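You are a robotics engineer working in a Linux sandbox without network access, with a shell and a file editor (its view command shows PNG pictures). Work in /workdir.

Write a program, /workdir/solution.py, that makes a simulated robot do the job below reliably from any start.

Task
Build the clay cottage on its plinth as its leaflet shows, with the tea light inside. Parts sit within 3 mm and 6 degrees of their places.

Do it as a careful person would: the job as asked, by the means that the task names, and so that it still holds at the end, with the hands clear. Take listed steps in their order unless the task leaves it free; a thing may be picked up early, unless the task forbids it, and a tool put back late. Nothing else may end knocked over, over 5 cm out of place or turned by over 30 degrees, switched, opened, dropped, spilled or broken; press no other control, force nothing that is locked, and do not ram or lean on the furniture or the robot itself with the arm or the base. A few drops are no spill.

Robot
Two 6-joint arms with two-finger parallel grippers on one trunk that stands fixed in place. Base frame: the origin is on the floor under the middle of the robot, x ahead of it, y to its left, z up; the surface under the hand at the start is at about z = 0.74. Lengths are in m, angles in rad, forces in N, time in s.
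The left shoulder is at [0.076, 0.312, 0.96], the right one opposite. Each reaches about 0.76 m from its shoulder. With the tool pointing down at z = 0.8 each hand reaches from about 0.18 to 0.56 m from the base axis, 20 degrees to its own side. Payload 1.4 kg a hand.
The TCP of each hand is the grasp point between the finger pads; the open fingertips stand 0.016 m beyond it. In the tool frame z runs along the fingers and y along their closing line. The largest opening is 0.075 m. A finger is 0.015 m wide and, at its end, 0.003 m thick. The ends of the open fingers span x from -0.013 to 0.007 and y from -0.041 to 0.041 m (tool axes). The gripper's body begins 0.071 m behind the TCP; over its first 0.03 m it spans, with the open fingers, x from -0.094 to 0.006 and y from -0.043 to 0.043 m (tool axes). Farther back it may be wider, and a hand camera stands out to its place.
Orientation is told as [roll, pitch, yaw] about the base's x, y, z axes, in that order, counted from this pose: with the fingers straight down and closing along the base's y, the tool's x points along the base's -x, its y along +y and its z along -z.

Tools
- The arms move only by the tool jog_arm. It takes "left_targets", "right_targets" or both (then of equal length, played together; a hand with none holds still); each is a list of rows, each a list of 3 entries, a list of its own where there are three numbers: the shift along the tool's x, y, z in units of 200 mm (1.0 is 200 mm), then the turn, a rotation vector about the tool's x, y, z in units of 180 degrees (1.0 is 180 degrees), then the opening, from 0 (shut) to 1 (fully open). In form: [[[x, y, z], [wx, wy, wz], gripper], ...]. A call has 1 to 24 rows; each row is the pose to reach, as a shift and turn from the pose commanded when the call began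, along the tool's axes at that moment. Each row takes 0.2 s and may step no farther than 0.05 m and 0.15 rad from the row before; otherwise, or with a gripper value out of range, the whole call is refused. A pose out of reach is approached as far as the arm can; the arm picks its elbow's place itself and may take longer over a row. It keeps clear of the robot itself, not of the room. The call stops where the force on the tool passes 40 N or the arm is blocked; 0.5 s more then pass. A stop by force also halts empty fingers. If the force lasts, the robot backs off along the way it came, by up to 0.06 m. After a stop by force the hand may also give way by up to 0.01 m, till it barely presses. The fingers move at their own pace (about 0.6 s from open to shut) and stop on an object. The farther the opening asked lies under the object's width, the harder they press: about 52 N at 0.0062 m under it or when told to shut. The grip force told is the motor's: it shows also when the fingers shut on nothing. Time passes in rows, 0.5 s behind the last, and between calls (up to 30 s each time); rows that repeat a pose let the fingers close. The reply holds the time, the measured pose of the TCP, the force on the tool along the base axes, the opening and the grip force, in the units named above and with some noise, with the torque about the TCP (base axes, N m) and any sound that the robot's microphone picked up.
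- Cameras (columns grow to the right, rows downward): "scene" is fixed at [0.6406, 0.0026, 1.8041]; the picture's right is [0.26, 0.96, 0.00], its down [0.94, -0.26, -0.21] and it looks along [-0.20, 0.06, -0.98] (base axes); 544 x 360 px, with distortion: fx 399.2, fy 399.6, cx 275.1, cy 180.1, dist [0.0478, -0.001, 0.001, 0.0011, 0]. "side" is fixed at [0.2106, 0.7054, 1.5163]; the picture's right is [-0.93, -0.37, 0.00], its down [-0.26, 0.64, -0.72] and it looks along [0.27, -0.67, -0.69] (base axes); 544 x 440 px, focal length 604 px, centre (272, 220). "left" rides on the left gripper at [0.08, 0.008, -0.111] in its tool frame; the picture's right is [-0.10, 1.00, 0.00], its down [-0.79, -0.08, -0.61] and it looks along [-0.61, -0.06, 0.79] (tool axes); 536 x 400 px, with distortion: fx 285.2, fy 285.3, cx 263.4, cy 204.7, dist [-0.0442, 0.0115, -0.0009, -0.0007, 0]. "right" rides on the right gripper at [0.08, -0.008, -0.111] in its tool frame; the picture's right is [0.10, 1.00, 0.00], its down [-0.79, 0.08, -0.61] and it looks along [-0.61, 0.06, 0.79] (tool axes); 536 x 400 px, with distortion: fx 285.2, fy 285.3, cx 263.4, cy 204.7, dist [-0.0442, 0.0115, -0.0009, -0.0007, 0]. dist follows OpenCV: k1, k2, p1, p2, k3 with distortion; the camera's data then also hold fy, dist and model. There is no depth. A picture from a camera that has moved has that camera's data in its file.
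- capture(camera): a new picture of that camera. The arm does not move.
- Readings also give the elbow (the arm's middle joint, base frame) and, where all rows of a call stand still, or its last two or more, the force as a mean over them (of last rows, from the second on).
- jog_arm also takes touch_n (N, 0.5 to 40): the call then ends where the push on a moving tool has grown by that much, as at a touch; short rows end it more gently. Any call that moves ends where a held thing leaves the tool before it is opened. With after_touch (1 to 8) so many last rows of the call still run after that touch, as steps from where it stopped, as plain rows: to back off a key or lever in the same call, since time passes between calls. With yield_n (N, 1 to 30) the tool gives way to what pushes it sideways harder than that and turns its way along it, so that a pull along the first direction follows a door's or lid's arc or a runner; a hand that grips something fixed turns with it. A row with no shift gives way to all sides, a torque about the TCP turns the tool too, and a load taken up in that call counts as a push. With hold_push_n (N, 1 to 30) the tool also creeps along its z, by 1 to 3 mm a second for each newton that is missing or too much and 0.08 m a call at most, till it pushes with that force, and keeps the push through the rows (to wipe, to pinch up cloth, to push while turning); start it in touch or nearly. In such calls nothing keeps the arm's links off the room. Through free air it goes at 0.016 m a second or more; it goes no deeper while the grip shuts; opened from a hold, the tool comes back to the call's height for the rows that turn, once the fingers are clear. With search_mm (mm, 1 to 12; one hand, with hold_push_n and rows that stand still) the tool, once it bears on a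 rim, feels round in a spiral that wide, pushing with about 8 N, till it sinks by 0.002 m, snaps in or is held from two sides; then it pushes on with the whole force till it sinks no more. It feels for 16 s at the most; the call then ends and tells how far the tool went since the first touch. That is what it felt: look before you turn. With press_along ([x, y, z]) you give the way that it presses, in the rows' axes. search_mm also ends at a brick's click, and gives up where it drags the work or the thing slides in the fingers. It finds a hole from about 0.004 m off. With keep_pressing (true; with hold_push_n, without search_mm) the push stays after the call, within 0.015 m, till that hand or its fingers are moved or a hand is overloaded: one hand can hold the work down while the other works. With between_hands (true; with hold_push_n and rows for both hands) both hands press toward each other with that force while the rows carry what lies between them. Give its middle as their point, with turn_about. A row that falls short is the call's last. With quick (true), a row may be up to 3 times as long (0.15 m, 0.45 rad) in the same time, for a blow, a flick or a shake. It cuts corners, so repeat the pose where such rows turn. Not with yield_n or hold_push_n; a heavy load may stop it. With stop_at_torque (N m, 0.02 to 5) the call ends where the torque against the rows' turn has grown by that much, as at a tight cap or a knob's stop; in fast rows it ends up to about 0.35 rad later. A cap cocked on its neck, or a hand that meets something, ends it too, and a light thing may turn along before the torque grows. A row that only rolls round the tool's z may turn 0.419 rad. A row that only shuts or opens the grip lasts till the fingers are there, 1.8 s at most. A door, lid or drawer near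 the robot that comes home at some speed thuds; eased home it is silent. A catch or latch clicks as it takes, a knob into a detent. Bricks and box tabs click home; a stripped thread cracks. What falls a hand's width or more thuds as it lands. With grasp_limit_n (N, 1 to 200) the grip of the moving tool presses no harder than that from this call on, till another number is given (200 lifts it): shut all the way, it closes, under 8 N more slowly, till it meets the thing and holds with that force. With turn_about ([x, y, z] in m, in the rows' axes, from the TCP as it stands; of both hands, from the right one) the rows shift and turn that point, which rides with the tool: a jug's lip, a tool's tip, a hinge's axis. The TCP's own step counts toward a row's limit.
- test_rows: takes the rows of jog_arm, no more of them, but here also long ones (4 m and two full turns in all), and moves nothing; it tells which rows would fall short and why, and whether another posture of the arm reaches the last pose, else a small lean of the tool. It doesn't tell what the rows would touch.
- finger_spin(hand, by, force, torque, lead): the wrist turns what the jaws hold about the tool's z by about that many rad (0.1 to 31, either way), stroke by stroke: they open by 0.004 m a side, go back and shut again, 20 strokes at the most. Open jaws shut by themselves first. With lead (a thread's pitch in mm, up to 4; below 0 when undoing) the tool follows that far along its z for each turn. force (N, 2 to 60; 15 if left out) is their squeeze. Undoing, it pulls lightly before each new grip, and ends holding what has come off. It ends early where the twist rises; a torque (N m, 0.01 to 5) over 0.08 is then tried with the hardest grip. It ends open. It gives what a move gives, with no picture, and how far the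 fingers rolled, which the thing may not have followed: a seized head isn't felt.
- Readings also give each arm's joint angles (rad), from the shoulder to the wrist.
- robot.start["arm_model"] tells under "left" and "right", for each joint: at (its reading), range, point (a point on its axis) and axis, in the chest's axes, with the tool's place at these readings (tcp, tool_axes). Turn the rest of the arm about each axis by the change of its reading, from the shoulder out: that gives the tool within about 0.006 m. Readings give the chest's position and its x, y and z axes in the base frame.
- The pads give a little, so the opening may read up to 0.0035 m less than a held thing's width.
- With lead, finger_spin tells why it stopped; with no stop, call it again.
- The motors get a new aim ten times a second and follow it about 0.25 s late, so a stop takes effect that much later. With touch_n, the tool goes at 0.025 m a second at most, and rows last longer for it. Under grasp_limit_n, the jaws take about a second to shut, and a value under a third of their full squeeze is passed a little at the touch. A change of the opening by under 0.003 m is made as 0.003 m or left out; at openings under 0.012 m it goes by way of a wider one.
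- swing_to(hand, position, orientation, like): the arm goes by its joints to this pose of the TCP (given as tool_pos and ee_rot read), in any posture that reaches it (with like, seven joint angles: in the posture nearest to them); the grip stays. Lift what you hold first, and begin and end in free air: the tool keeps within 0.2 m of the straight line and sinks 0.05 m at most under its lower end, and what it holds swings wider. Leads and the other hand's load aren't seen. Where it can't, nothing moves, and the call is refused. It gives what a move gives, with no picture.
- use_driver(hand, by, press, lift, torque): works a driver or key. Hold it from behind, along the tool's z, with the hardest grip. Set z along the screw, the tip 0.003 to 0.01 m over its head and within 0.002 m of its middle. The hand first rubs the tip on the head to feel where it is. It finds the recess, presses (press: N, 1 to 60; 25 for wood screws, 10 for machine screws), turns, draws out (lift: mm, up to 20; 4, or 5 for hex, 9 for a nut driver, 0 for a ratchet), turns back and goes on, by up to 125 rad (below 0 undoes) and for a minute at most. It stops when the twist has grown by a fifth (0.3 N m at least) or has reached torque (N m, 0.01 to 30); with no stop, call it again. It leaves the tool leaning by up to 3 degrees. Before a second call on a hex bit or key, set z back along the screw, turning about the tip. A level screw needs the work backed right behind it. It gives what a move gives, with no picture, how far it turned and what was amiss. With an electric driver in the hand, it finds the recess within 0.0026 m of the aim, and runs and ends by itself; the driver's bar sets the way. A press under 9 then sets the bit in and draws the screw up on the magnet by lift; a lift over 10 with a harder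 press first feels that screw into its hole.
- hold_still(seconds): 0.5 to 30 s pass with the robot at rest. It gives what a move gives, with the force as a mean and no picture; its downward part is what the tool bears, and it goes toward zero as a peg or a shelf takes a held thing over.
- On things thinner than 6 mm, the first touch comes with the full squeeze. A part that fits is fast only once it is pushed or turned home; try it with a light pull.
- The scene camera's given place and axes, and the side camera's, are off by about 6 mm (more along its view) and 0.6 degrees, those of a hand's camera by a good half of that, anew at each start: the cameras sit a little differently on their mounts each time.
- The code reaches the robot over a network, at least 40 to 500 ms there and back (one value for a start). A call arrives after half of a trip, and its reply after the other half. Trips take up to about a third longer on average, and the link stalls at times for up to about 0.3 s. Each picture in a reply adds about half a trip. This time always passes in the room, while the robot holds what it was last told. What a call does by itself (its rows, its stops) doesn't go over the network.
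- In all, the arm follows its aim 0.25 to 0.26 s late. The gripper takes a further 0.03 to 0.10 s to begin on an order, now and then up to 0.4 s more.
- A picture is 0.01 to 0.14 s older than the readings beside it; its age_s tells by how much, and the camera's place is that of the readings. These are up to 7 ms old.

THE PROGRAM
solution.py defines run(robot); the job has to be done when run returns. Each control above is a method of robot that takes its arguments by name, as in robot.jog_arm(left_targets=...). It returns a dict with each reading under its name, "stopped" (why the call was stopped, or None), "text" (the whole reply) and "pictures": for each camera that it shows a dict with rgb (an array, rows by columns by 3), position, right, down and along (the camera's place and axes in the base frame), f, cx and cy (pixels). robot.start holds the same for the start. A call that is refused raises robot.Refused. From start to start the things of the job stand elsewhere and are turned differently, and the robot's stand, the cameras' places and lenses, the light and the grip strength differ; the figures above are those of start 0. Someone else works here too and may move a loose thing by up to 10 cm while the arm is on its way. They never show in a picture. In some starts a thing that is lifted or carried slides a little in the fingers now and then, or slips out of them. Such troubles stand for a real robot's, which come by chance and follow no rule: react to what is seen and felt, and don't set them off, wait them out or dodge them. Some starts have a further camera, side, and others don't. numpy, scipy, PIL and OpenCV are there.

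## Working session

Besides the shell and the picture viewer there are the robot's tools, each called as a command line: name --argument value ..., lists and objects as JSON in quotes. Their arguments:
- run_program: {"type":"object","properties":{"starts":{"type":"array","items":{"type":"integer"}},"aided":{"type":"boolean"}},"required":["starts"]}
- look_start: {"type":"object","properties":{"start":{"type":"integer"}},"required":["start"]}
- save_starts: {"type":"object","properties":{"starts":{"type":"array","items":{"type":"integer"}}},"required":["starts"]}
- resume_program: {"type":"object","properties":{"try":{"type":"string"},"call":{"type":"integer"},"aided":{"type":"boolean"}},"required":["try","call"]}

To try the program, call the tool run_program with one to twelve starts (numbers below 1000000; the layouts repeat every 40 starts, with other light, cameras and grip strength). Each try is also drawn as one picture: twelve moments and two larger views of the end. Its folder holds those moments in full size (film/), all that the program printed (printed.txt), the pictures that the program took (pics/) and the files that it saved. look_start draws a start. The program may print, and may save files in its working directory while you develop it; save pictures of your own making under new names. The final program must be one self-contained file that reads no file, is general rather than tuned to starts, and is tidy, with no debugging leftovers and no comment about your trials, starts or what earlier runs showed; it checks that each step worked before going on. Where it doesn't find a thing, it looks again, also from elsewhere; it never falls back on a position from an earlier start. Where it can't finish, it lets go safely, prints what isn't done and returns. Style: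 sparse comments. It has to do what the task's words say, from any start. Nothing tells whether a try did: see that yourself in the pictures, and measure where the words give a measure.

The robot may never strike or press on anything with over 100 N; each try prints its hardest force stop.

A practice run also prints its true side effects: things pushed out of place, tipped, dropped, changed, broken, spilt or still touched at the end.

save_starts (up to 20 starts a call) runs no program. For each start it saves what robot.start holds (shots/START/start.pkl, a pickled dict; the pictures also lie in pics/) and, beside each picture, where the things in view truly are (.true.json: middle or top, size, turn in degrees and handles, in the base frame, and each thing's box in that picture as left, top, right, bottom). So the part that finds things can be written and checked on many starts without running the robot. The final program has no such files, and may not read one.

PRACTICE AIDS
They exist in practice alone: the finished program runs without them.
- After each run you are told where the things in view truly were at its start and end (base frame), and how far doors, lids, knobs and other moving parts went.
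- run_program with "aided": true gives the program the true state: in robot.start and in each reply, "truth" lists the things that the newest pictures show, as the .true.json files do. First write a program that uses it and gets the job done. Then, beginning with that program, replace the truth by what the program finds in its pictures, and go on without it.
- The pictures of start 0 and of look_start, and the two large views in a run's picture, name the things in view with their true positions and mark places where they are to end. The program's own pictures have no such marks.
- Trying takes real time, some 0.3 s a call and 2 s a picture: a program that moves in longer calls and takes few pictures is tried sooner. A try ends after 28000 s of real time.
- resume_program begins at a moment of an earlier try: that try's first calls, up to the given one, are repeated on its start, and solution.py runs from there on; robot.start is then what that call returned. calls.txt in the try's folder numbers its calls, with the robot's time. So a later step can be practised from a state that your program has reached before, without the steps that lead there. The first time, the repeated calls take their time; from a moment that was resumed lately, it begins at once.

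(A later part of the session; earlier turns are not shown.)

```bash
cd /workdir && cat src/c_kit.py src/h_plan.py
```

```text
# ---------------------------------------------------------------- the robot and the kit

DARK, LAWN, WHITE, WOOD, TILE, BLUE, BROWN, FIR, LIME, STONE, FLAME, CREAM, CLOTH = range(13)


def gripper():
    rows = [(-68, -92, 4, 25), (-51, -92, 4, 24.5), (-47.4, -64.3, 4.18, 22.25), (-12.1, -28.55, 0.57, 7.5), (14.3, -5.75, -0.11, 2.79)]
    model = Model()
    for s in 1, -1:
        model.loft([(box(far, 6.05, s * (inner + 37.5), s * (outer + 37.5)), z) for z, far, inner, outer in rows], DARK)
    model.prism(box(-94, 6, -36, 36), -100, -60, DARK).done(2)
    model.skin = model.skin[(model.skin[:, 2] > -0.03) | (np.arange(len(model.skin)) % 3 == 0)]
    return model


@functools.lru_cache(maxsize=None)
def gripper_at(opening):
    """The fingers at an opening, which is given in tenths of a millimetre."""
    model = copy.copy(GRIPPER)
    shift = (FULL_OPENING - opening * MM / 10) / 2
    for name in 'verts', 'points', 'skin':
        points = getattr(GRIPPER, name).copy()
        points[:, 1] -= np.sign(points[:, 1]) * (np.abs(points[:, 1]) > 0.037) * shift
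        setattr(model, name, points)
    sides = [np.sign(GRIPPER.verts[solid, 1].sum().round(6)) for solid in GRIPPER.solids]
    model.hulls = [planes + np.outer(planes[:, 1], (0, 0, 0, side * shift)) for planes, side in zip(GRIPPER.hulls, sides)]
    return model


def blocks(*sides, model=None):
    model = model or Model()
    for x0, x1, y0, y1, z0, z1 in sides:
        model.prism(box(x0, x1, y0, y1), z0, z1, DARK)
    return model.done(100, 14)


def plinth():
    pockets = [(slot(0, 12, 76.8, 74), 8, slot(0, 12, 59.2, 56.4), [(circle(0, 12, 19.6, 32), 5)]),
               (slot(-16.5, -39.5, 7.8, 22.8), 8), (slot(66, -38, 52.8, 7.8), 8),
               (circle(-80, 34, 4.4, 14), 8), (circle(80, 27, 4.4, 14), 8)]
    model = Model().prism(rounded(108, 68, 40, 6), -14, 0, LAWN, pockets=pockets)
    for x, y in (4, -40.3), (9, -56.3):
        model.prism(circle(x, y, 8.25, 20, 0.73), -0.1, 0.15, WHITE)
    return model.done(2.5, 12)


def board(hx, hy, sockets):
    return Model().prism(rounded(hx, hy, 6, 3), -14.5, 0, WOOD, pockets=[(socket, 9) for socket in sockets]).done(3, 12)


def panes(z, size, bar):
    return [slot(a * (size + bar) / 2, z + b * (size + bar) / 2, size, size) for a in (-1, 1) for b in (-1, 1)]


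def gable(holes):
    outline = mirrored([(38, 0), (38, 45), (46, 48), (52.4, 56), (47.6, 59.3), (44.3, 55), (0, 86)])
    return Model().plate(outline, 8, WHITE, holes).done()


def fence():
    top = [(x + dx, z) for x in (22, 11, 0, -11, -22) for dx, z in [(4, 24.7), (4, 30), (0, 34), (-4, 30), (-4, 24.7)]]
    return Model().plate([(-26, 0), (26, 0)] + top, 7, BROWN, [slot(x, 16, 3, 9) for x in (-16.5, -5.5, 5.5, 16.5)]).done()


def roof():
    model = Model().prism(box(-24.2, 24.2, -44, 44), 1, 8.2, TILE).prism(box(-17, 13, -26, 26), 0, 1, TILE)
    return model.plate([(-15.1, 8.2), (11.8, 8.2), (3.8, 22.4)], 20, WHITE).done()


def ridge():
    model = Model().prism(rounded(11, 44, 2.5, 2), 9, 21.2, TILE, pockets=[(circle(0, 0, 3.3, 14), 8)])
    return model.prism(box(-2.9, 2.9, -26.4, 26.4), 0, 9, TILE).done()


def on_peg(radius, length, mat):
    return Model().lathe([(radius - 1, 0), (radius, 1.2), (radius, length)], mat, 12)


GRIPPER = gripper()
WRIST = blocks((-96, 7, -48, 48, -100, -66), (-100, -8, -40, 40, -210, -100), (-8, 76, -14, 14, -128, -110),
               model=Model().plate([(69, -117), (88, -104), (99, -118), (82, -133)], 50, DARK))
LIMBS = {1: blocks((-40, 40, -45, 45, -40, 300)), 2: blocks((-95, 30, -40, 40, -35, 270)), 3: blocks((-35, 35, -42, 42, -35, 100))}
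STAND = blocks((-100, 130, -420, 420, 800, 900), (0, 120, 240, 360, 900, 1030), (0, 120, -360, -240, 900, 1030))
# The room that the robot keeps free round its beam, its shoulders and its mast.
TRUNK = blocks((-100, 172, -445, 445, 795, 865), (-100, 130, 260, 345, 800, 1020), (-100, 130, -345, -260, 800, 1020), (-100, 50, -60, 60, 800, 1500))

MODELS = {
    'plinth': plinth(),
    'slotted board': board(98, 73, [slot(52 * a, y, length, 9.4) for a in (-1, 1) for y, length in [(55, 79), (0, 59)]]
                           + [slot(-52, -55, 55, 8.4), slot(52, -55, 25, 8.4)]),
    'peg board': board(95, 50, [slot(-66.7, 0, 8.4, 56), circle(-19.5, 0, 3.6, 12), circle(25, 0, 4.5, 12), circle(70, 0, 4.5, 12)]),
    'tea light': Model().lathe([(19, 0), (19, 16.5)], CREAM, 32).lathe([(1.5, 16.5), (4.3, 25.4), (0.6, 35.6)], FLAME, 10).done(),
    'doorway gable': gable([[(-10.3, 10), (10.3, 10)] + arc(0, 38.9, 10.3, 0, 180, 8), circle(0, 64.8, 5.5, 14)]),
    'window gable': gable(panes(40.3, 11.8, 3)),
    'wall': Model().plate(box(-28, 28, 0, 55), 8, WHITE, panes(32.5, 10, 2.5)).done(),
    'fence': fence(),
    'door': Model().plate([(-11, 0), (11, 0)] + arc(0, 34, 11, 0, 180, 10), 7, BLUE, [circle(0, 34, 3.4, 12)]).done(),
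    'roof': roof(),
    'ridge': ridge(),
    'chimney': on_peg(3.1, 8.2, STONE).lathe([(8.6, 8.2), (8.6, 27)], STONE).lathe([(9.5, 27), (9.5, 32)], TILE, holes=[circle(0, 0, 5.1)]).done(),
    'poplar': on_peg(4, 16, BROWN).lathe([(6.9, 16), (11.9, 23), (12.4, 46), (8.9, 62), (3, 72)], FIR).done(),
    'round tree': on_peg(4, 13.7, BROWN).lathe([(7.5, 13.7), (15.3, 19.6), (16.4, 27), (15.4, 35.9), (6.9, 44)], LIME, 24).done(),
}

# Where the boards hold their parts.
STORE = {
    'slotted board': {'doorway gable': spot(-52, 55, -9), 'window gable': spot(52, 55, -9), 'wall 1': spot(-52, 0, -9),
                      'wall 2': spot(52, 0, -9), 'fence': spot(-52, -55, -9), 'door': spot(52, -55, -9)},
    'peg board': {'ridge': spot(-66.6, 0, -9), 'chimney': spot(-19.5, 0, -8), 'poplar': spot(25, 0, -10.5), 'round tree': spot(70, 0, -10)},
}

# The leaflet's steps, with each part's possible places on the plinth.
SLOPE = spot(0, 0, 78) @ pose(R=ry(35 * DEG)) @ spot(29.8, 0, -1)
ON_RIDGE = spot(0, 0, 13)
PLACES = {
    'tea light': [spot(0, 12, -5)],
    'doorway gable': [spot(0, -20.6, -8)],
    'window gable': [spot(0, 44.6, -8)],
    'wall': [spot(x, 12, -8, 90) for x in (-34, 34)],
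    'fence': [spot(66, -38, -8)],
    'door': [spot(-16.5, -39.5, -8, 90)],
    'roof': [spot(0, 12, 0, yaw) @ SLOPE for yaw in (0, 180)],
    'ridge': [spot(0, 12, 71.8)],
    'chimney': [spot(0, 12, 71.8) @ ON_RIDGE],
    'poplar': [spot(-80, 34, -8)],
    'round tree': [spot(80, 27, -8)],
}
STEPS = [('tea light',), ('doorway gable', 'window gable'), ('wall 1', 'wall 2'), ('fence', 'door'),
         ('roof 1', 'roof 2'), ('ridge',), ('chimney',), ('poplar', 'round tree')]
PARTS = [name for step in STEPS for name in step]
PLATES = 'doorway gable', 'window gable', 'wall', 'fence', 'door'
TREES = 'poplar', 'round tree'
ROUND = 'tea light', 'chimney', *TREES


# ---------------------------------------------------------------- choosing grasps and viewpoints

# Per kind, in millimetres and degrees: the point between the pads, the closing line's heading,
# the width there, how far the TCP stays behind that point, and a cost for the less sure holds.
GABLE_PINCHES = [(0, 0, 68, 0, 8, 0, 0), (16, 0, 57, 0, 8, 0, 0.3), (-16, 0, 57, 0, 8, 0, 0.3)]
PINCHES = {
    'plinth': [(x, y, -3.5, yaw + flip, width, 11.5, cost) for flip in (0, 180)
               for x, y, yaw, width, cost in [(0, 12, 0, 56.4, 0), (0, 12, 90, 59.2, 0), (0, 58.5, 0, 19, 0.5), (54, -55, 0, 26.1, 0.7)]],
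    'tea light': [(0, 0, 13, 0, 38, 10, 0), (0, 0, 14, 0, 38, 11, 0.2)],
    'doorway gable': GABLE_PINCHES,
    'window gable': GABLE_PINCHES,
    'wall': [(x, 0, z, 0, 8, 0, abs(x) / 60 + (z - 45) / 40) for x in (0, -12, 12) for z in (45, 52)],
    'fence': [(x, 0, 30, 0, 7, 1, abs(x) / 50) for x in (0, -11, 11)],
    'door': [(0, 0, 38, 0, 7, 0, 0), (5, 0, 37, 0, 7, 3, 0.4), (-5, 0, 37, 0, 7, 3, 0.4)],
    'roof': [(2, 0, z, yaw, 20, 10.5, cost) for yaw in (0, 180) for z, cost in [(15, 0), (17, 0.5)]] + [
        (0, y, z, yaw, 48.4, 11.5, 0.5 + z / 8 + abs(y) / 60) for yaw in (90, 270) for y in (0, -34, 34) for z in (6, 7.5)],
    'ridge': [(0, y, 16.5, 90, 22, 9, abs(y) / 50) for y in (0, -20, 20)],
    'chimney': [(0, 0, 24, 0, 18.5, 8, 0)],
    'poplar': [(0, 0, 38, 0, 24.5, 6, 0)],
    'round tree': [(0, 0, 26, 0, 32, 7, 0)],
}
# A move sets a part's leading corner off its place by u, v and z, with the part tipped lengthwise and leaning
# crosswise, and pushes it along, across and down. Millimetres, degrees and newtons.
Move = collections.namedtuple('Move', 'u v z tip lean along across down', defaults=(0,) * 5)
# Where a part may catch: the move to wait in, the stages that lead on, the height and the play that show it is through,
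# and a matrix that mirrors and turns the moves.
Gate = collections.namedtuple('Gate', 'hover stages through play side', defaults=(np.inf, np.eye(3)))
HOME = Move(0, 0, 0, down=3)


def across_groove(u, tip, rest):
    """A leaning plate is swept over a groove till its lower edge meets the far side, and is stood up in it."""
    return [[Move(u, -2.5, 7.3, tip, 8), Move(u, -2.5, 7.3, tip, 8, down=2.5), Move(u, 0.4, 6, tip, 8, across=3.5, down=2.5)],
            [Move(u, 0.4, max(rest, 4), tip, 8, across=0.7, down=2.5), Move(u, 0, rest, tip, down=2.5)]]


def along_groove(tip, rest):
    """A tipped part is pushed on till its lower end meets the end of its hollow, and is set level."""
    return [[Move(0.4, 0, rest - 0.5, tip, along=3, down=1.5)], [Move(0.4, 0, rest / 3, 0.6 * tip, along=2.5, down=2), HOME]]


def groove(u, tip, rest):
    return Gate(Move(u, -2.5, 12, tip, 8), across_groove(u, tip, rest) + along_groove(tip, rest), 4)


def hole(depth, play=np.inf):
    return Gate(Move(0, 0, depth + 3), [[Move(0, 0, depth - 5)], [HOME]], depth / 2, play)


# A leaning trunk dips into its hole, is drawn against the far side and stood up.
PLANTING = Gate(Move(0, -3, 12, 0, 14), [[Move(0, -3, 7, 0, 14), Move(0, -3, 7, 0, 14, down=2), Move(0, 0.8, 6, 0, 14, across=1.9, down=2)],
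                                         [Move(0, 0.4, 5, 0, 7, across=1, down=2.5), Move(0, 0, 3, down=2)], [HOME]], 4)
GATES = {
    'tea light': [Gate(Move(-3, 0, 8, 8), [[Move(-3, 0, 2.5, 8), Move(-3, 0, 2.5, 8, down=2)]] + along_groove(8, 2), 2.8)],
    'doorway gable': [groove(-3, 5, 1.6)],
    'window gable': [groove(-3, 5, 1.6)],
    # A wall first passes between the gables; at the end it pushes each gable's foot, which sets them upright.
    'wall': [Gate(Move(-2.5, 0, 68, 8), [[Move(-2.5, 0, 60, 8), Move(1.2, 0, 57, 8)], [Move(0.6, 0, 51, 5.6), Move(0, 0, 45)]], 56),
             Gate(Move(0, -2.5, 12, 0, 8), across_groove(0, 0, 2.5) + [[Move(0.6, 0, 2.5, along=2.2)], [Move(-0.6, 0, 2.5, along=-2.2)], [HOME]], 4)],
    'fence': [groove(-3, 6, 2.9)],
    'door': [groove(-2.5, 8.5, 5)],
    'roof': [Gate(Move(-5, 0, 5), [[Move(-5, 0, 0), Move(-5, 0, 0, down=1.5), Move(0, 0, 0, down=1.5)]], 2.8, 1.5)],
    'ridge': [hole(9, 1.5)],
    'chimney': [hole(8)],
    'poplar': [PLANTING],
    'round tree': [PLANTING],
}
ONTO_TABLE = Gate(Move(0, 0, 8), [[Move(0, 0, -5)]], 7)
TAKE_GAP, LEAVE_GAP = 0.013, 0.008
AWKWARD, HOPELESS = 4.0, 6.5
Plan = collections.namedtuple('Plan', 'cost hand width take base leave')


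def stroke_of(kind):
    return max(STROKE, (GATES[kind][0].hover.z + 11) * MM)


def sole(kind):
    return MODELS[kind].verts[MODELS[kind].verts[:, 2] < 1e-6]


def eased(gate, share):
    """The gate with only a share of its tilts and sweeps."""
    (hover,), *stages = [[Move(*np.multiply(move, share))._replace(z=move.z, down=move.down) for move in stage] for stage in [[gate.hover], *gate.stages]]
    return gate._replace(hover=hover, stages=stages)


def lead(kind, move, side):
    """What a move means: the part's pose from its place, the leading corner, and the force."""
    corner = sole(kind).max(0) * (move.tip > 0, move.lean > 0, 0)
    offset = spot(move.u, move.v, move.z) @ pose(corner, turn(np.array([-move.lean, move.tip, 0]) * DEG)) @ pose(-corner)
    return pose(R=side) @ offset @ pose(R=side.T), side @ corner, side @ (move.along, move.across, -move.down)


def symmetry(kind):
    return np.array([spot(0, 0, 0, yaw) for yaw in range(0, 360, 20 if kind in ROUND else 360 if kind in ('roof', 'plinth') else 180)])


@functools.lru_cache(maxsize=None)
def grasps(kind):
    """Tool poses in the part's frame, with their widths and costs."""
    itself = Crowd([] if kind == 'plinth' else [Block(MODELS[kind], np.eye(4))], -1)
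    found = [(spot(x, y, z, yaw) @ tool_pose((0, 0, 0), pitch=pitch * DEG) @ spot(0, 0, -depth), width * MM, cost)
             for x, y, z, yaw, width, depth, cost in PINCHES[kind] for pitch in np.linspace(-60, 60, 17)]
    return tuple(map(np.array, zip(*[(G, width, cost) for G, width, cost in found if itself.room(hand_shape(G, width + 0.004)) > 0])))


def before_trunk(tools):
    return (tools[..., 0, :3] @ WRIST.verts.T).min(-1) + tools[..., 0, 3] - TRUNK.verts[:, 0].max()


def strain(hand, tools, stroke):
    """What it costs an arm to hold tool poses and to rise from them."""
    room = np.minimum(hand.tool.solve(tools)[1], hand.tool.solve(raised(tools, stroke))[1] + 0.04)
    lean = ((np.arcsin(-tools[..., 2, 0].clip(-1, 1)) - 10 * DEG) / (50 * DEG)) ** 2 + tools[..., 2, 1] ** 2
    cramped = (3 * (1 - before_trunk(tools) / 0.045).clip(0) ** 2).clip(max=4)
    return np.where(room > 0.07, lean + cramped + 1.5 * (1 - room / 0.3).clip(0) ** 2, np.inf)


class Stand:
    """A part at one pose, with each grasp in each of the part's symmetric turns."""

    def __init__(self, hands, kind, T, bodies, gap, stroke=STROKE, holds=None):
        self.G, self.widths, self.base_costs = holds or grasps(kind)
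        self.hands, self.turns, self.T, self.gap, self.stroke = hands, symmetry(kind), T, gap, stroke
        self.tools = T @ self.turns @ self.G[:, None]
        flat = [body for body in bodies if body.model.mats[0] in (LAWN, WOOD)]
        self.flat, self.tall = Crowd(flat), Crowd([body for body in bodies if body not in flat and body.model is not TRUNK], 0)
        self.closeness = np.full(self.tools.shape[:2], np.nan)

    def costs(self, move=None):
        """Per arm, grasp and turn, with the part and its surroundings moved if a move is given."""
        tools = self.tools if move is None else move @ self.tools
        strains = np.array([strain(hand, tools, self.stroke) for hand in self.hands])
        for g, k in np.argwhere(np.isfinite(strains).any(0) & np.isnan(self.closeness)):
            low, high, top = (hand_shape(raised(self.tools[g, k], h), self.widths[g] + self.gap) for h in (0, 0.02, 0.04))
            room = self.tall.room(low + high + top[:1]) if self.flat.room(low) > 0.0004 else 0
            self.closeness[g, k] = 2 * np.exp(-room / 0.003) + 0.4 * np.exp(-room / 0.015) if room > 0.0012 else np.inf
        costs = strains + np.nan_to_num(self.closeness, nan=np.inf, posinf=np.inf)
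        for h, g, k in np.argwhere(np.isfinite(costs) & (before_trunk(tools) < 0.015)):
            hand, way = self.hands[h], np.array([raised(tools[g, k], height) for height in (0, 0.02, self.stroke)])
            if move is not None or hand.trunk_room(solve_joints(hand.s, way), self.widths[g] + self.gap) < 0:
                costs[h, g, k] = np.inf
        return costs


def best_plan(world, takes, target, base, noise=0.0):
    """The cheapest grasp, given what each costs where the part is, that also suits a target on a base."""
    leaves = target.costs()
    total = takes.min(2) + leaves.min(2) + target.base_costs + world.rng.uniform(0, noise, takes.shape[:2])
    h, g = np.unravel_index(total.argmin(), total.shape)
    here, there = target.turns[takes[h, g].argmin()], target.turns[leaves[h, g].argmin()]
    return Plan(total[h, g], world.hands[h], target.widths[g], here @ target.G[g], base, inv(base.T) @ target.T @ there @ inv(here))


def finished_before(kind):
    """The kinds and places of the parts that may be on the plinth when one of this kind comes."""
    kinds = [dict.fromkeys(name.rstrip(' 12') for name in step) for step in STEPS]
    last = next(k for k, step in enumerate(kinds) if kind in step)
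    return [(other, place) for step in kinds[:last + 1] for other in step for place in PLACES[other]]


def viewpoint(world, hands, points, distance, steepness, ignore=(), busy=(), across=np.zeros(3), towards=np.zeros(3)):
    """A hand, and a pose from which its camera sees the points from about that far and that steeply."""
    rng, n, target = world.rng, 4000, points.mean(0)
    busy = [*busy, *(block for hand in world.hands if hand.held for block in hand.shape())]
    options = []
    for hand in hands:
        T = np.tile(np.eye(4), (n, 1, 1))
        T[:, :3, :3] = Rotation.from_euler('xyz', rng.uniform((-25, -45, -180), (25, 20, 180), (n, 3)), degrees=True).as_matrix() @ DOWN
        seen = rng.uniform((-0.5, -0.55, 1), (0.5, -0.15, 1), (n, 3))
        seen *= (rng.uniform(0.85, 1.6, n) * distance / norm(seen))[:, None]
        T[:, :3, 3] = target - np.einsum('nij,nj->ni', T[:, :3, :3], app(hand.camera.local, seen))
        T[0], seen[0] = hand.T, app(inv(hand.camera.T), target)
        eyes = (T @ hand.camera.local)[:, :3, 3]
        rays = (target - eyes) / norm(seen)[:, None]
        q, room = hand.tool.solve(T)
        cost = ((np.arcsin(-rays[:, 2]) - steepness) / (20 * DEG)) ** 2 + 2 * np.abs(np.log(norm(seen) / distance)) + 1.5 * np.abs(rays @ across)
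        cost += 2 * (norm(towards) - rays @ towards) + 0.1 * norm(q - hand.tool.q) + 0.5 * np.abs(seen[:, 0] / seen[:, 2]) - 0.4 * (np.arange(n) == 0)
        usable = (room > 0.12) & (T[:, 2, 3] > CRUISE + 0.02) & (np.abs(seen[:, 0]) < 0.55 * seen[:, 2]) & (np.abs(seen[:, 1] / seen[:, 2] + 0.35) < 0.25)
        options += [(cost[k], hand, T[k], q[k], eyes[k]) for k in np.flatnonzero(usable)]
    crowd, screens = world.crowd(extra=keep_out(busy)), world.crowd(ignore, busy)
    best = np.inf, None, None
    for cost, hand, T, q, eye in sorted(options, key=cheapness):
        if cost > best[0]:
            break
        lines = points + np.linspace(0.04, 0.85, 45)[:, None, None] * (eye - points)
        cost += 4 * np.mean(screens.distances(lines.reshape(-1, 3)).reshape(45, -1).min(0) < 0)
        if cost < best[0]:
            gripper, wrist, _, *limbs = arm_shape(hand.s, q, FULL_OPENING)
            if crowd.room([gripper, wrist, *limbs]) > 0.028:
                best = cost, hand, T
    return best[1:]
```

```bash
cd /workdir && sed -n 250,272p src/i_job.py; cat src/g_hand.py; cat ed.py
```

```text
        """Slides a board back once its parts are in reach from there, at the latest before the last one leaves."""
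        dragged = self.dragged[board]
        if norm(dragged[:3]) > 0.038 or abs(dragged[5]) > 20 * DEG:
            by = -dragged * max(1 - 0.015 / norm(dragged[:3]), 0.5)
            if len(self.riders(board)) == 1 or self.efforts(board)(moved(board.T, by)).max() < AWKWARD:
                return self.clear_for(board, moved(board.T, by), 0.003) and self.slide(board, by)

    # ------------------------------------------------------------ handling

    def see(self, hand, thing):
        found = self.world.look(hand, [thing, thing.parent]).found
        if found[thing].absent or not (found[thing].good or found[thing.parent].good):
            raise Trouble(f'the {thing.kind} is not where it was')

    def approach(self, hand, thing, take, opening):
        """Comes down on a thing by eye, to a pose in its frame."""
        hand.reach(hand.over(thing.T @ take, STROKE), opening)
        self.see(hand, thing)
        for height in STROKE, 0.022:
            hand.lower(raised(thing.T @ take, height))
            self.see(hand, thing)

    def grasp(self, part, plan, gap=TAKE_GAP):


# ---------------------------------------------------------------- moving

CRUISE, STROKE, ARM_PAD = TABLE + 0.1, 0.045, 0.045
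LEVEL = np.array([1, 1, 0, 0, 0, 1])
# Per joint: the torque per radian that it lags behind its order, and how far friction lets it lag.
STIFFNESS = np.array([80, 80, 80, 10, 10, 10])
STICKING = np.array([1.8, 6.5, 4, 3, 3, 2.8]) * 1e-3


class Trouble(Exception):
    """A step did not go as planned."""


def lifted(q, by):
    """The arm drawn up at the shoulder, with the hand keeping its lean as far as it can."""
    q = q.copy()
    q[1] -= by
    q[3] = min(q[3] + by, UPPER[3] - 0.1)
    return q


def hand_shape(T, opening):
    return [Block(gripper_at(round(opening * 1e4)), T), Block(WRIST, T)]


def arm_shape(s, q, opening):
    frames = links(s, q)
    return hand_shape(frames[-1], opening) + [Block(model, frames[j]) for j, model in LIMBS.items()]


@functools.lru_cache(maxsize=None)
def padded(model):
    model = copy.copy(model)
    model.hulls = [planes - (0, 0, 0, ARM_PAD) for planes in model.hulls]
    model.bounds = model.bounds[0] - ARM_PAD, model.bounds[1] + ARM_PAD
    return model


def keep_out(blocks):
    """The room that the robot keeps free round an arm."""
    return [Block(padded(block.model), block.T) for block in blocks]


class Hand:
    """One arm with its gripper and camera. Poses are true ones unless they are called orders."""

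    def __init__(self, world, side):
        self.world, self.robot, self.side, self.s = world, world.robot, side, SIGN[side]
        start = self.robot.start
        self.tool = Tool(world.filter, self.s, np.delete(start[side + '_joint angles'], 2))
        self.camera = Frame(world.filter, side)
        self.camera.put(self.tool, camera_mount(self.s), spread((2, 2, 4), 0.25))
        self.body = Frame(world.filter, 'gripper', GRIPPER)
        self.body.put(self.tool, np.eye(4), spread(0.03, 0.01))
        self.held, self.width = None, 0.0
        self.note(start)
        self.order = self.aim = self.read_pose()
        self.grip = self.opening
        self.home = tool_pose(shoulder(self.s) + rz(self.s * 55 * DEG) @ (0.3, 0, 0.03), self.s * 55 * DEG, 10 * DEG)

    def note(self, reply):
        self.tool.read(np.delete(reply[self.side + '_joint angles'], 2))
        self.opening = reply[self.side + '_grip_width']
        self.body.model = gripper_at(round(self.opening * 1e4))

    @property
    def T(self):
        return self.tool.T

    def shape(self):
        return arm_shape(self.s, self.tool.q, self.opening)

    def read_pose(self):
        return links(self.s, self.tool.reading)[-1]

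    def trunk_room(self, postures, opening):
        """How far the hand stays from the robot's own body, which the robot judges by its readings."""
        blocks = [block for q in self.tool.readings_for(postures) for block in hand_shape(links(self.s, q)[-1], opening)]
        return Crowd([Block(TRUNK, np.eye(4))], 0).room(blocks)

    def orders_for(self, postures):
        """Orders that lead through true postures, each joint being told a little more for its friction."""
        readings = self.tool.readings_for(postures).clip(LOWER + 0.012, UPPER - 0.012)
        steps = np.diff([self.tool.reading, *readings], axis=0)
        self.aim = links(self.s, readings[-1])[-1]
        return [links(self.s, q)[-1] for q in readings + STICKING * (steps / STICKING / 0.3).clip(-1, 1)]

    def joints_for(self, T):
        q = solve_joints(self.s, T)
        q = q.clip(LOWER + self.tool.errors[0], UPPER + self.tool.errors[0])
        if norm(difference(links(self.s, q)[-1], T) * (1, 1, 1, 0.1, 0.1, 0.1)) > 0.012:
            raise Trouble(f"a pose is out of the {self.side} arm's reach")
        return q

    def pressing(self, T, point, force):
        """The posture to aim at so that the soft arm, held up at a pose, pushes with a force at a point."""
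        q = self.joints_for(T)
        torques = [F[:3, :3] @ axis @ np.cross(point - F[:3, 3], force) for F, axis in zip(links(self.s, q), joint_axes(self.s))]
        return q + torques / STIFFNESS

    def send(self, orders, grips=None):
        """Plays orders as rows. Returns whether all of them ran."""
        grips = grips or [self.grip] * len(orders)
        for first in range(0, len(orders), 24):
            batch = list(zip(orders, grips))[first:first + 24]
            steps = [(log(inv(self.order) @ T), grip) for T, grip in batch]
            rows = [[(d[:3] / 0.2).tolist(), (d[3:] / np.pi).tolist(), float(np.clip(grip / FULL_OPENING, 0, 1))] for d, grip in steps]
            try:
                reply = self.robot.jog_arm(**{self.side + '_targets': rows})
            except self.robot.Refused as refusal:
                raise Trouble(f'the {self.side} arm refused a move: {refusal}') from None
            self.note(reply)
            whole = not reply['stopped'] and 'out of reach' not in reply['text']
            told, (self.order, self.grip) = [self.order, *orders[first:]], batch[-1]
            if not whole:
                self.order = self.aim = self.read_pose()
            if not reply['stopped'] and (short := re.search(r'\(row (\d+): .*short by ([\d.]+) m', reply['text'])):
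                reached, missed = told[int(short[1]) - 1:][:2]
                self.order = between(missed, reached, min(float(short[2]) / (norm((missed - reached)[:3, 3]) + 1e-6), 1))
            if self.held and self.opening < self.width - 0.005:
                part, self.held = self.held, None
                part.lose()
                raise Trouble(f'the {part.kind} slipped out of the fingers')
            if 'other arm' in reply['text'] or reply['stopped']:
                raise Trouble(f'the {self.side} arm was stopped')
            if not whole:
                return False
        return True

    def towards(self, goals, step):
        """Orders that lead through the goals in straight lines."""
        orders = [self.order]
        for goal in goals:
            origin, gap = orders[-1], log(inv(orders[-1]) @ goal)
            n = int(max(norm(gap[:3]) / step, norm(gap[3:]) / min(0.13, 5 * step))) + 1
            orders += [between(origin, goal, (k + 1) / n) for k in range(n)]
        return orders[1:]

    def follow(self, postures, step):
        return self.send(self.towards(self.orders_for(postures), step))

    def go(self, *poses, step=0.02):
        return self.follow([self.joints_for(T) for T in poses], step)

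    def settle(self, free=True):
        """Learns from where a move has ended what the robot takes its order to be. Large gaps count only in free air."""
        gap = difference(self.read_pose(), self.aim)
        usual = gap.clip(-spread(3, 1), spread(3, 1))
        self.order = moved(self.order, 0.3 * usual + (gap - usual) * free)

    def lower(self, T, step=0.02):
        """Goes down through what should be free air, a short way at a time."""
        start = self.T
        count = int((start[2, 3] - T[2, 3]) / 0.026) + 1 if start[2, 3] > T[2, 3] else 1
        for k in range(count):
            goal = between(start, T, (k + 1) / count)
            self.go(goal, step=step)
            if self.T[2, 3] > goal[2, 3] + 0.008:
                self.send([self.order] * 3)
            if self.T[2, 3] > goal[2, 3] + 0.01:
                self.go(raised(self.T, 0.01))
                raise Trouble(f'the {self.side} hand came down on something')
            self.settle(False)

        """Moves the fingers, with the arm at ease where it is."""
        self.go(self.T)
        self.send([self.order], [opening])

    def route(self, goal, margin=0.02):
        """Joint waypoints to a posture, over everything that stands in the way."""
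        start, rng = self.tool.q, self.world.rng
        crowd = self.world.crowd([self.held], keep_out(self.world.other(self).shape()))
        unknown = Crowd([], CRUISE - margin)

        def room(q):
            gripper, wrist, _, *limbs = arm_shape(self.s, q, self.opening)
            blocks = [gripper, wrist, *limbs] + ([Block(self.held.model, gripper.T @ self.held.local)] if self.held else [])
            ahead = app(inv(links(self.s, q)[0]) @ gripper.T, (-0.044, 0, -0.1663))[0]
            return gripper.T[:3, 3], np.r_[crowd.rooms(blocks), ahead - 0.04, unknown.room(blocks)]

        ends = [room(start), room(goal)]
        slopes = np.r_[np.full(len(crowd.solids) + 2, 0.15), 0.3]

        @functools.lru_cache(maxsize=None)
        def free(a, b):
            way = np.linspace(a, b, int(np.abs(np.subtract(a, b)) @ (20, 20, 16, 10, 10, 5)) + 2)
            for at, left in map(room, rng.permutation(way)):
                needed = np.minimum(*[had - 0.003 + slopes * norm(at - end) for end, had in ends])
                if np.any(left < needed.clip(max=margin)):
                    return False
            return True

        lifts = sorted(itertools.product((0, 0.1, 0.2, 0.35, 0.5), repeat=2), key=lambda pair: sum(pair) + max(pair))
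        ways = [(start, lifted(start, up), lifted(goal, down), goal) for up, down in lifts]
        for _ in range(60):
            via = lifted(start + rng.uniform(0, 1, 6) * (goal - start) + rng.normal(0, 0.25, 6), rng.uniform(0.1, 0.7))
            up, down = rng.choice((0, 0.1, 0.2, 0.35), 2)
            ways.append((start, lifted(start, up), via.clip(LOWER + 0.3, UPPER - 0.3), lifted(goal, down), goal))
        for way in ways:
            if all(free(tuple(a), tuple(b)) for a, b in zip(way, way[1:]) if norm(b - a) > 0):
                return way

    def travel(self, T, grip=None):
        """Goes to a pose in free air, if there is a way; the other arm makes room if it has to."""
        goal, other = self.joints_for(T), self.world.other(self)
        if T is not self.home and not other.held and Crowd(keep_out(other.shape()), 0).room(arm_shape(self.s, goal, self.opening)) < 0.015:
            other.park()
        way = self.route(goal)
        if way is None and T is not self.home and not other.held:
            other.park()
            way = self.route(goal)
        way = way or self.route(goal, 0.01)
        if way is None:
            return False
        postures = [q for a, b in zip(way, way[1:]) if norm(b - a) > 0
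                    for q in np.linspace(a, b, int(np.abs(b - a) @ (14, 14, 12, 8, 8, 7) / 1.5) + 2)[1:]]
        orders = self.towards(self.orders_for(postures or [goal]), 0.04)
        grips = [self.grip if grip is None or k < len(orders) - 3 else grip for k in range(len(orders))]
        if not self.send(orders, grips) and norm(self.T[:3, 3] - T[:3, 3]) > 0.02:
            raise Trouble(f'the {self.side} arm was stopped on its way')
        self.settle()
        return True

    def reach(self, T, grip=None):
        if not self.travel(T, grip):
            raise Trouble(f'there is no free way for the {self.side} arm')

    def over(self, T, least):
        """A pose with a clear way down to that height over another; at cruising height where the arm reaches so far."""
        crowd, low = self.world.crowd([self.held]), raised(T, least)
        inward = np.r_[(shoulder(self.s) - T[:3, 3])[:2], 0]
        inward /= norm(inward)

        def rooms(at):
            return crowd.rooms(hand_shape(at, self.opening) + ([Block(self.held.model, at @ self.held.local)] if self.held else []))

        rise, had = max(least, CRUISE + 0.02 - T[2, 3] + (0.05 if self.held else 0)), rooms(low) - 0.001
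        needed, least_spare = had.clip(max=np.clip(had.min(), 0.003, 0.01)), min(self.tool.solve(low)[1] - 0.01, 0)
        changes = (0, 0), (0, 8), (15, 0), (0, 16), (30, 0), (0, -10), (-20, 0)
        for height, (pull, lean) in itertools.product(np.linspace(rise, least, 4), changes):
            above = moved(raised(T, height), np.r_[inward * pull * MM, np.cross((0, 0, lean * DEG), inward)])
            way = np.array([between(above, low, share) for share in np.linspace(0, 1, 7)[:-1]])
            spare = self.tool.solve(way)[1]
            if spare[0] > 0.06 and spare.min() > least_spare and rooms(above).min() > 0.015 and all(np.all(rooms(at) > needed) for at in way[1:]):
                return above
        return low

    def withdraw(self):
        """Rises straight out from between things, then on to cruising height."""
        ups = [raised(self.T, height) for height in (0, 0.015, 0.03, STROKE)]
        ups = [T for T in ups if self.tool.solve(T)[1] > -0.05] or ups[:1]
        self.go(ups[-1], step=0.012)
        self.go(self.over(self.T, 0))
        self.settle()

    def park(self):
        if norm(log(inv(self.T) @ self.home) * (1, 1, 1, 0.1, 0.1, 0.1)) > 0.06:
            self.travel(self.home)
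import os
def _p(f): return f if os.path.exists(f) else '/workdir/src/%s.py'%f
def sub(f,a,b,n=1):
    f=_p(f);s=open(f).read();assert s.count(a)>=1,(f,a);open(f,'w').write(s.replace(a,b) if n==0 else s.replace(a,b,n))
def cut(f,a,b,new):
    f=_p(f);s=open(f).read();i=s.index(a);k=s.index(b,i) if b else len(s);open(f,'w').write(s[:i]+new+s[k:])
```

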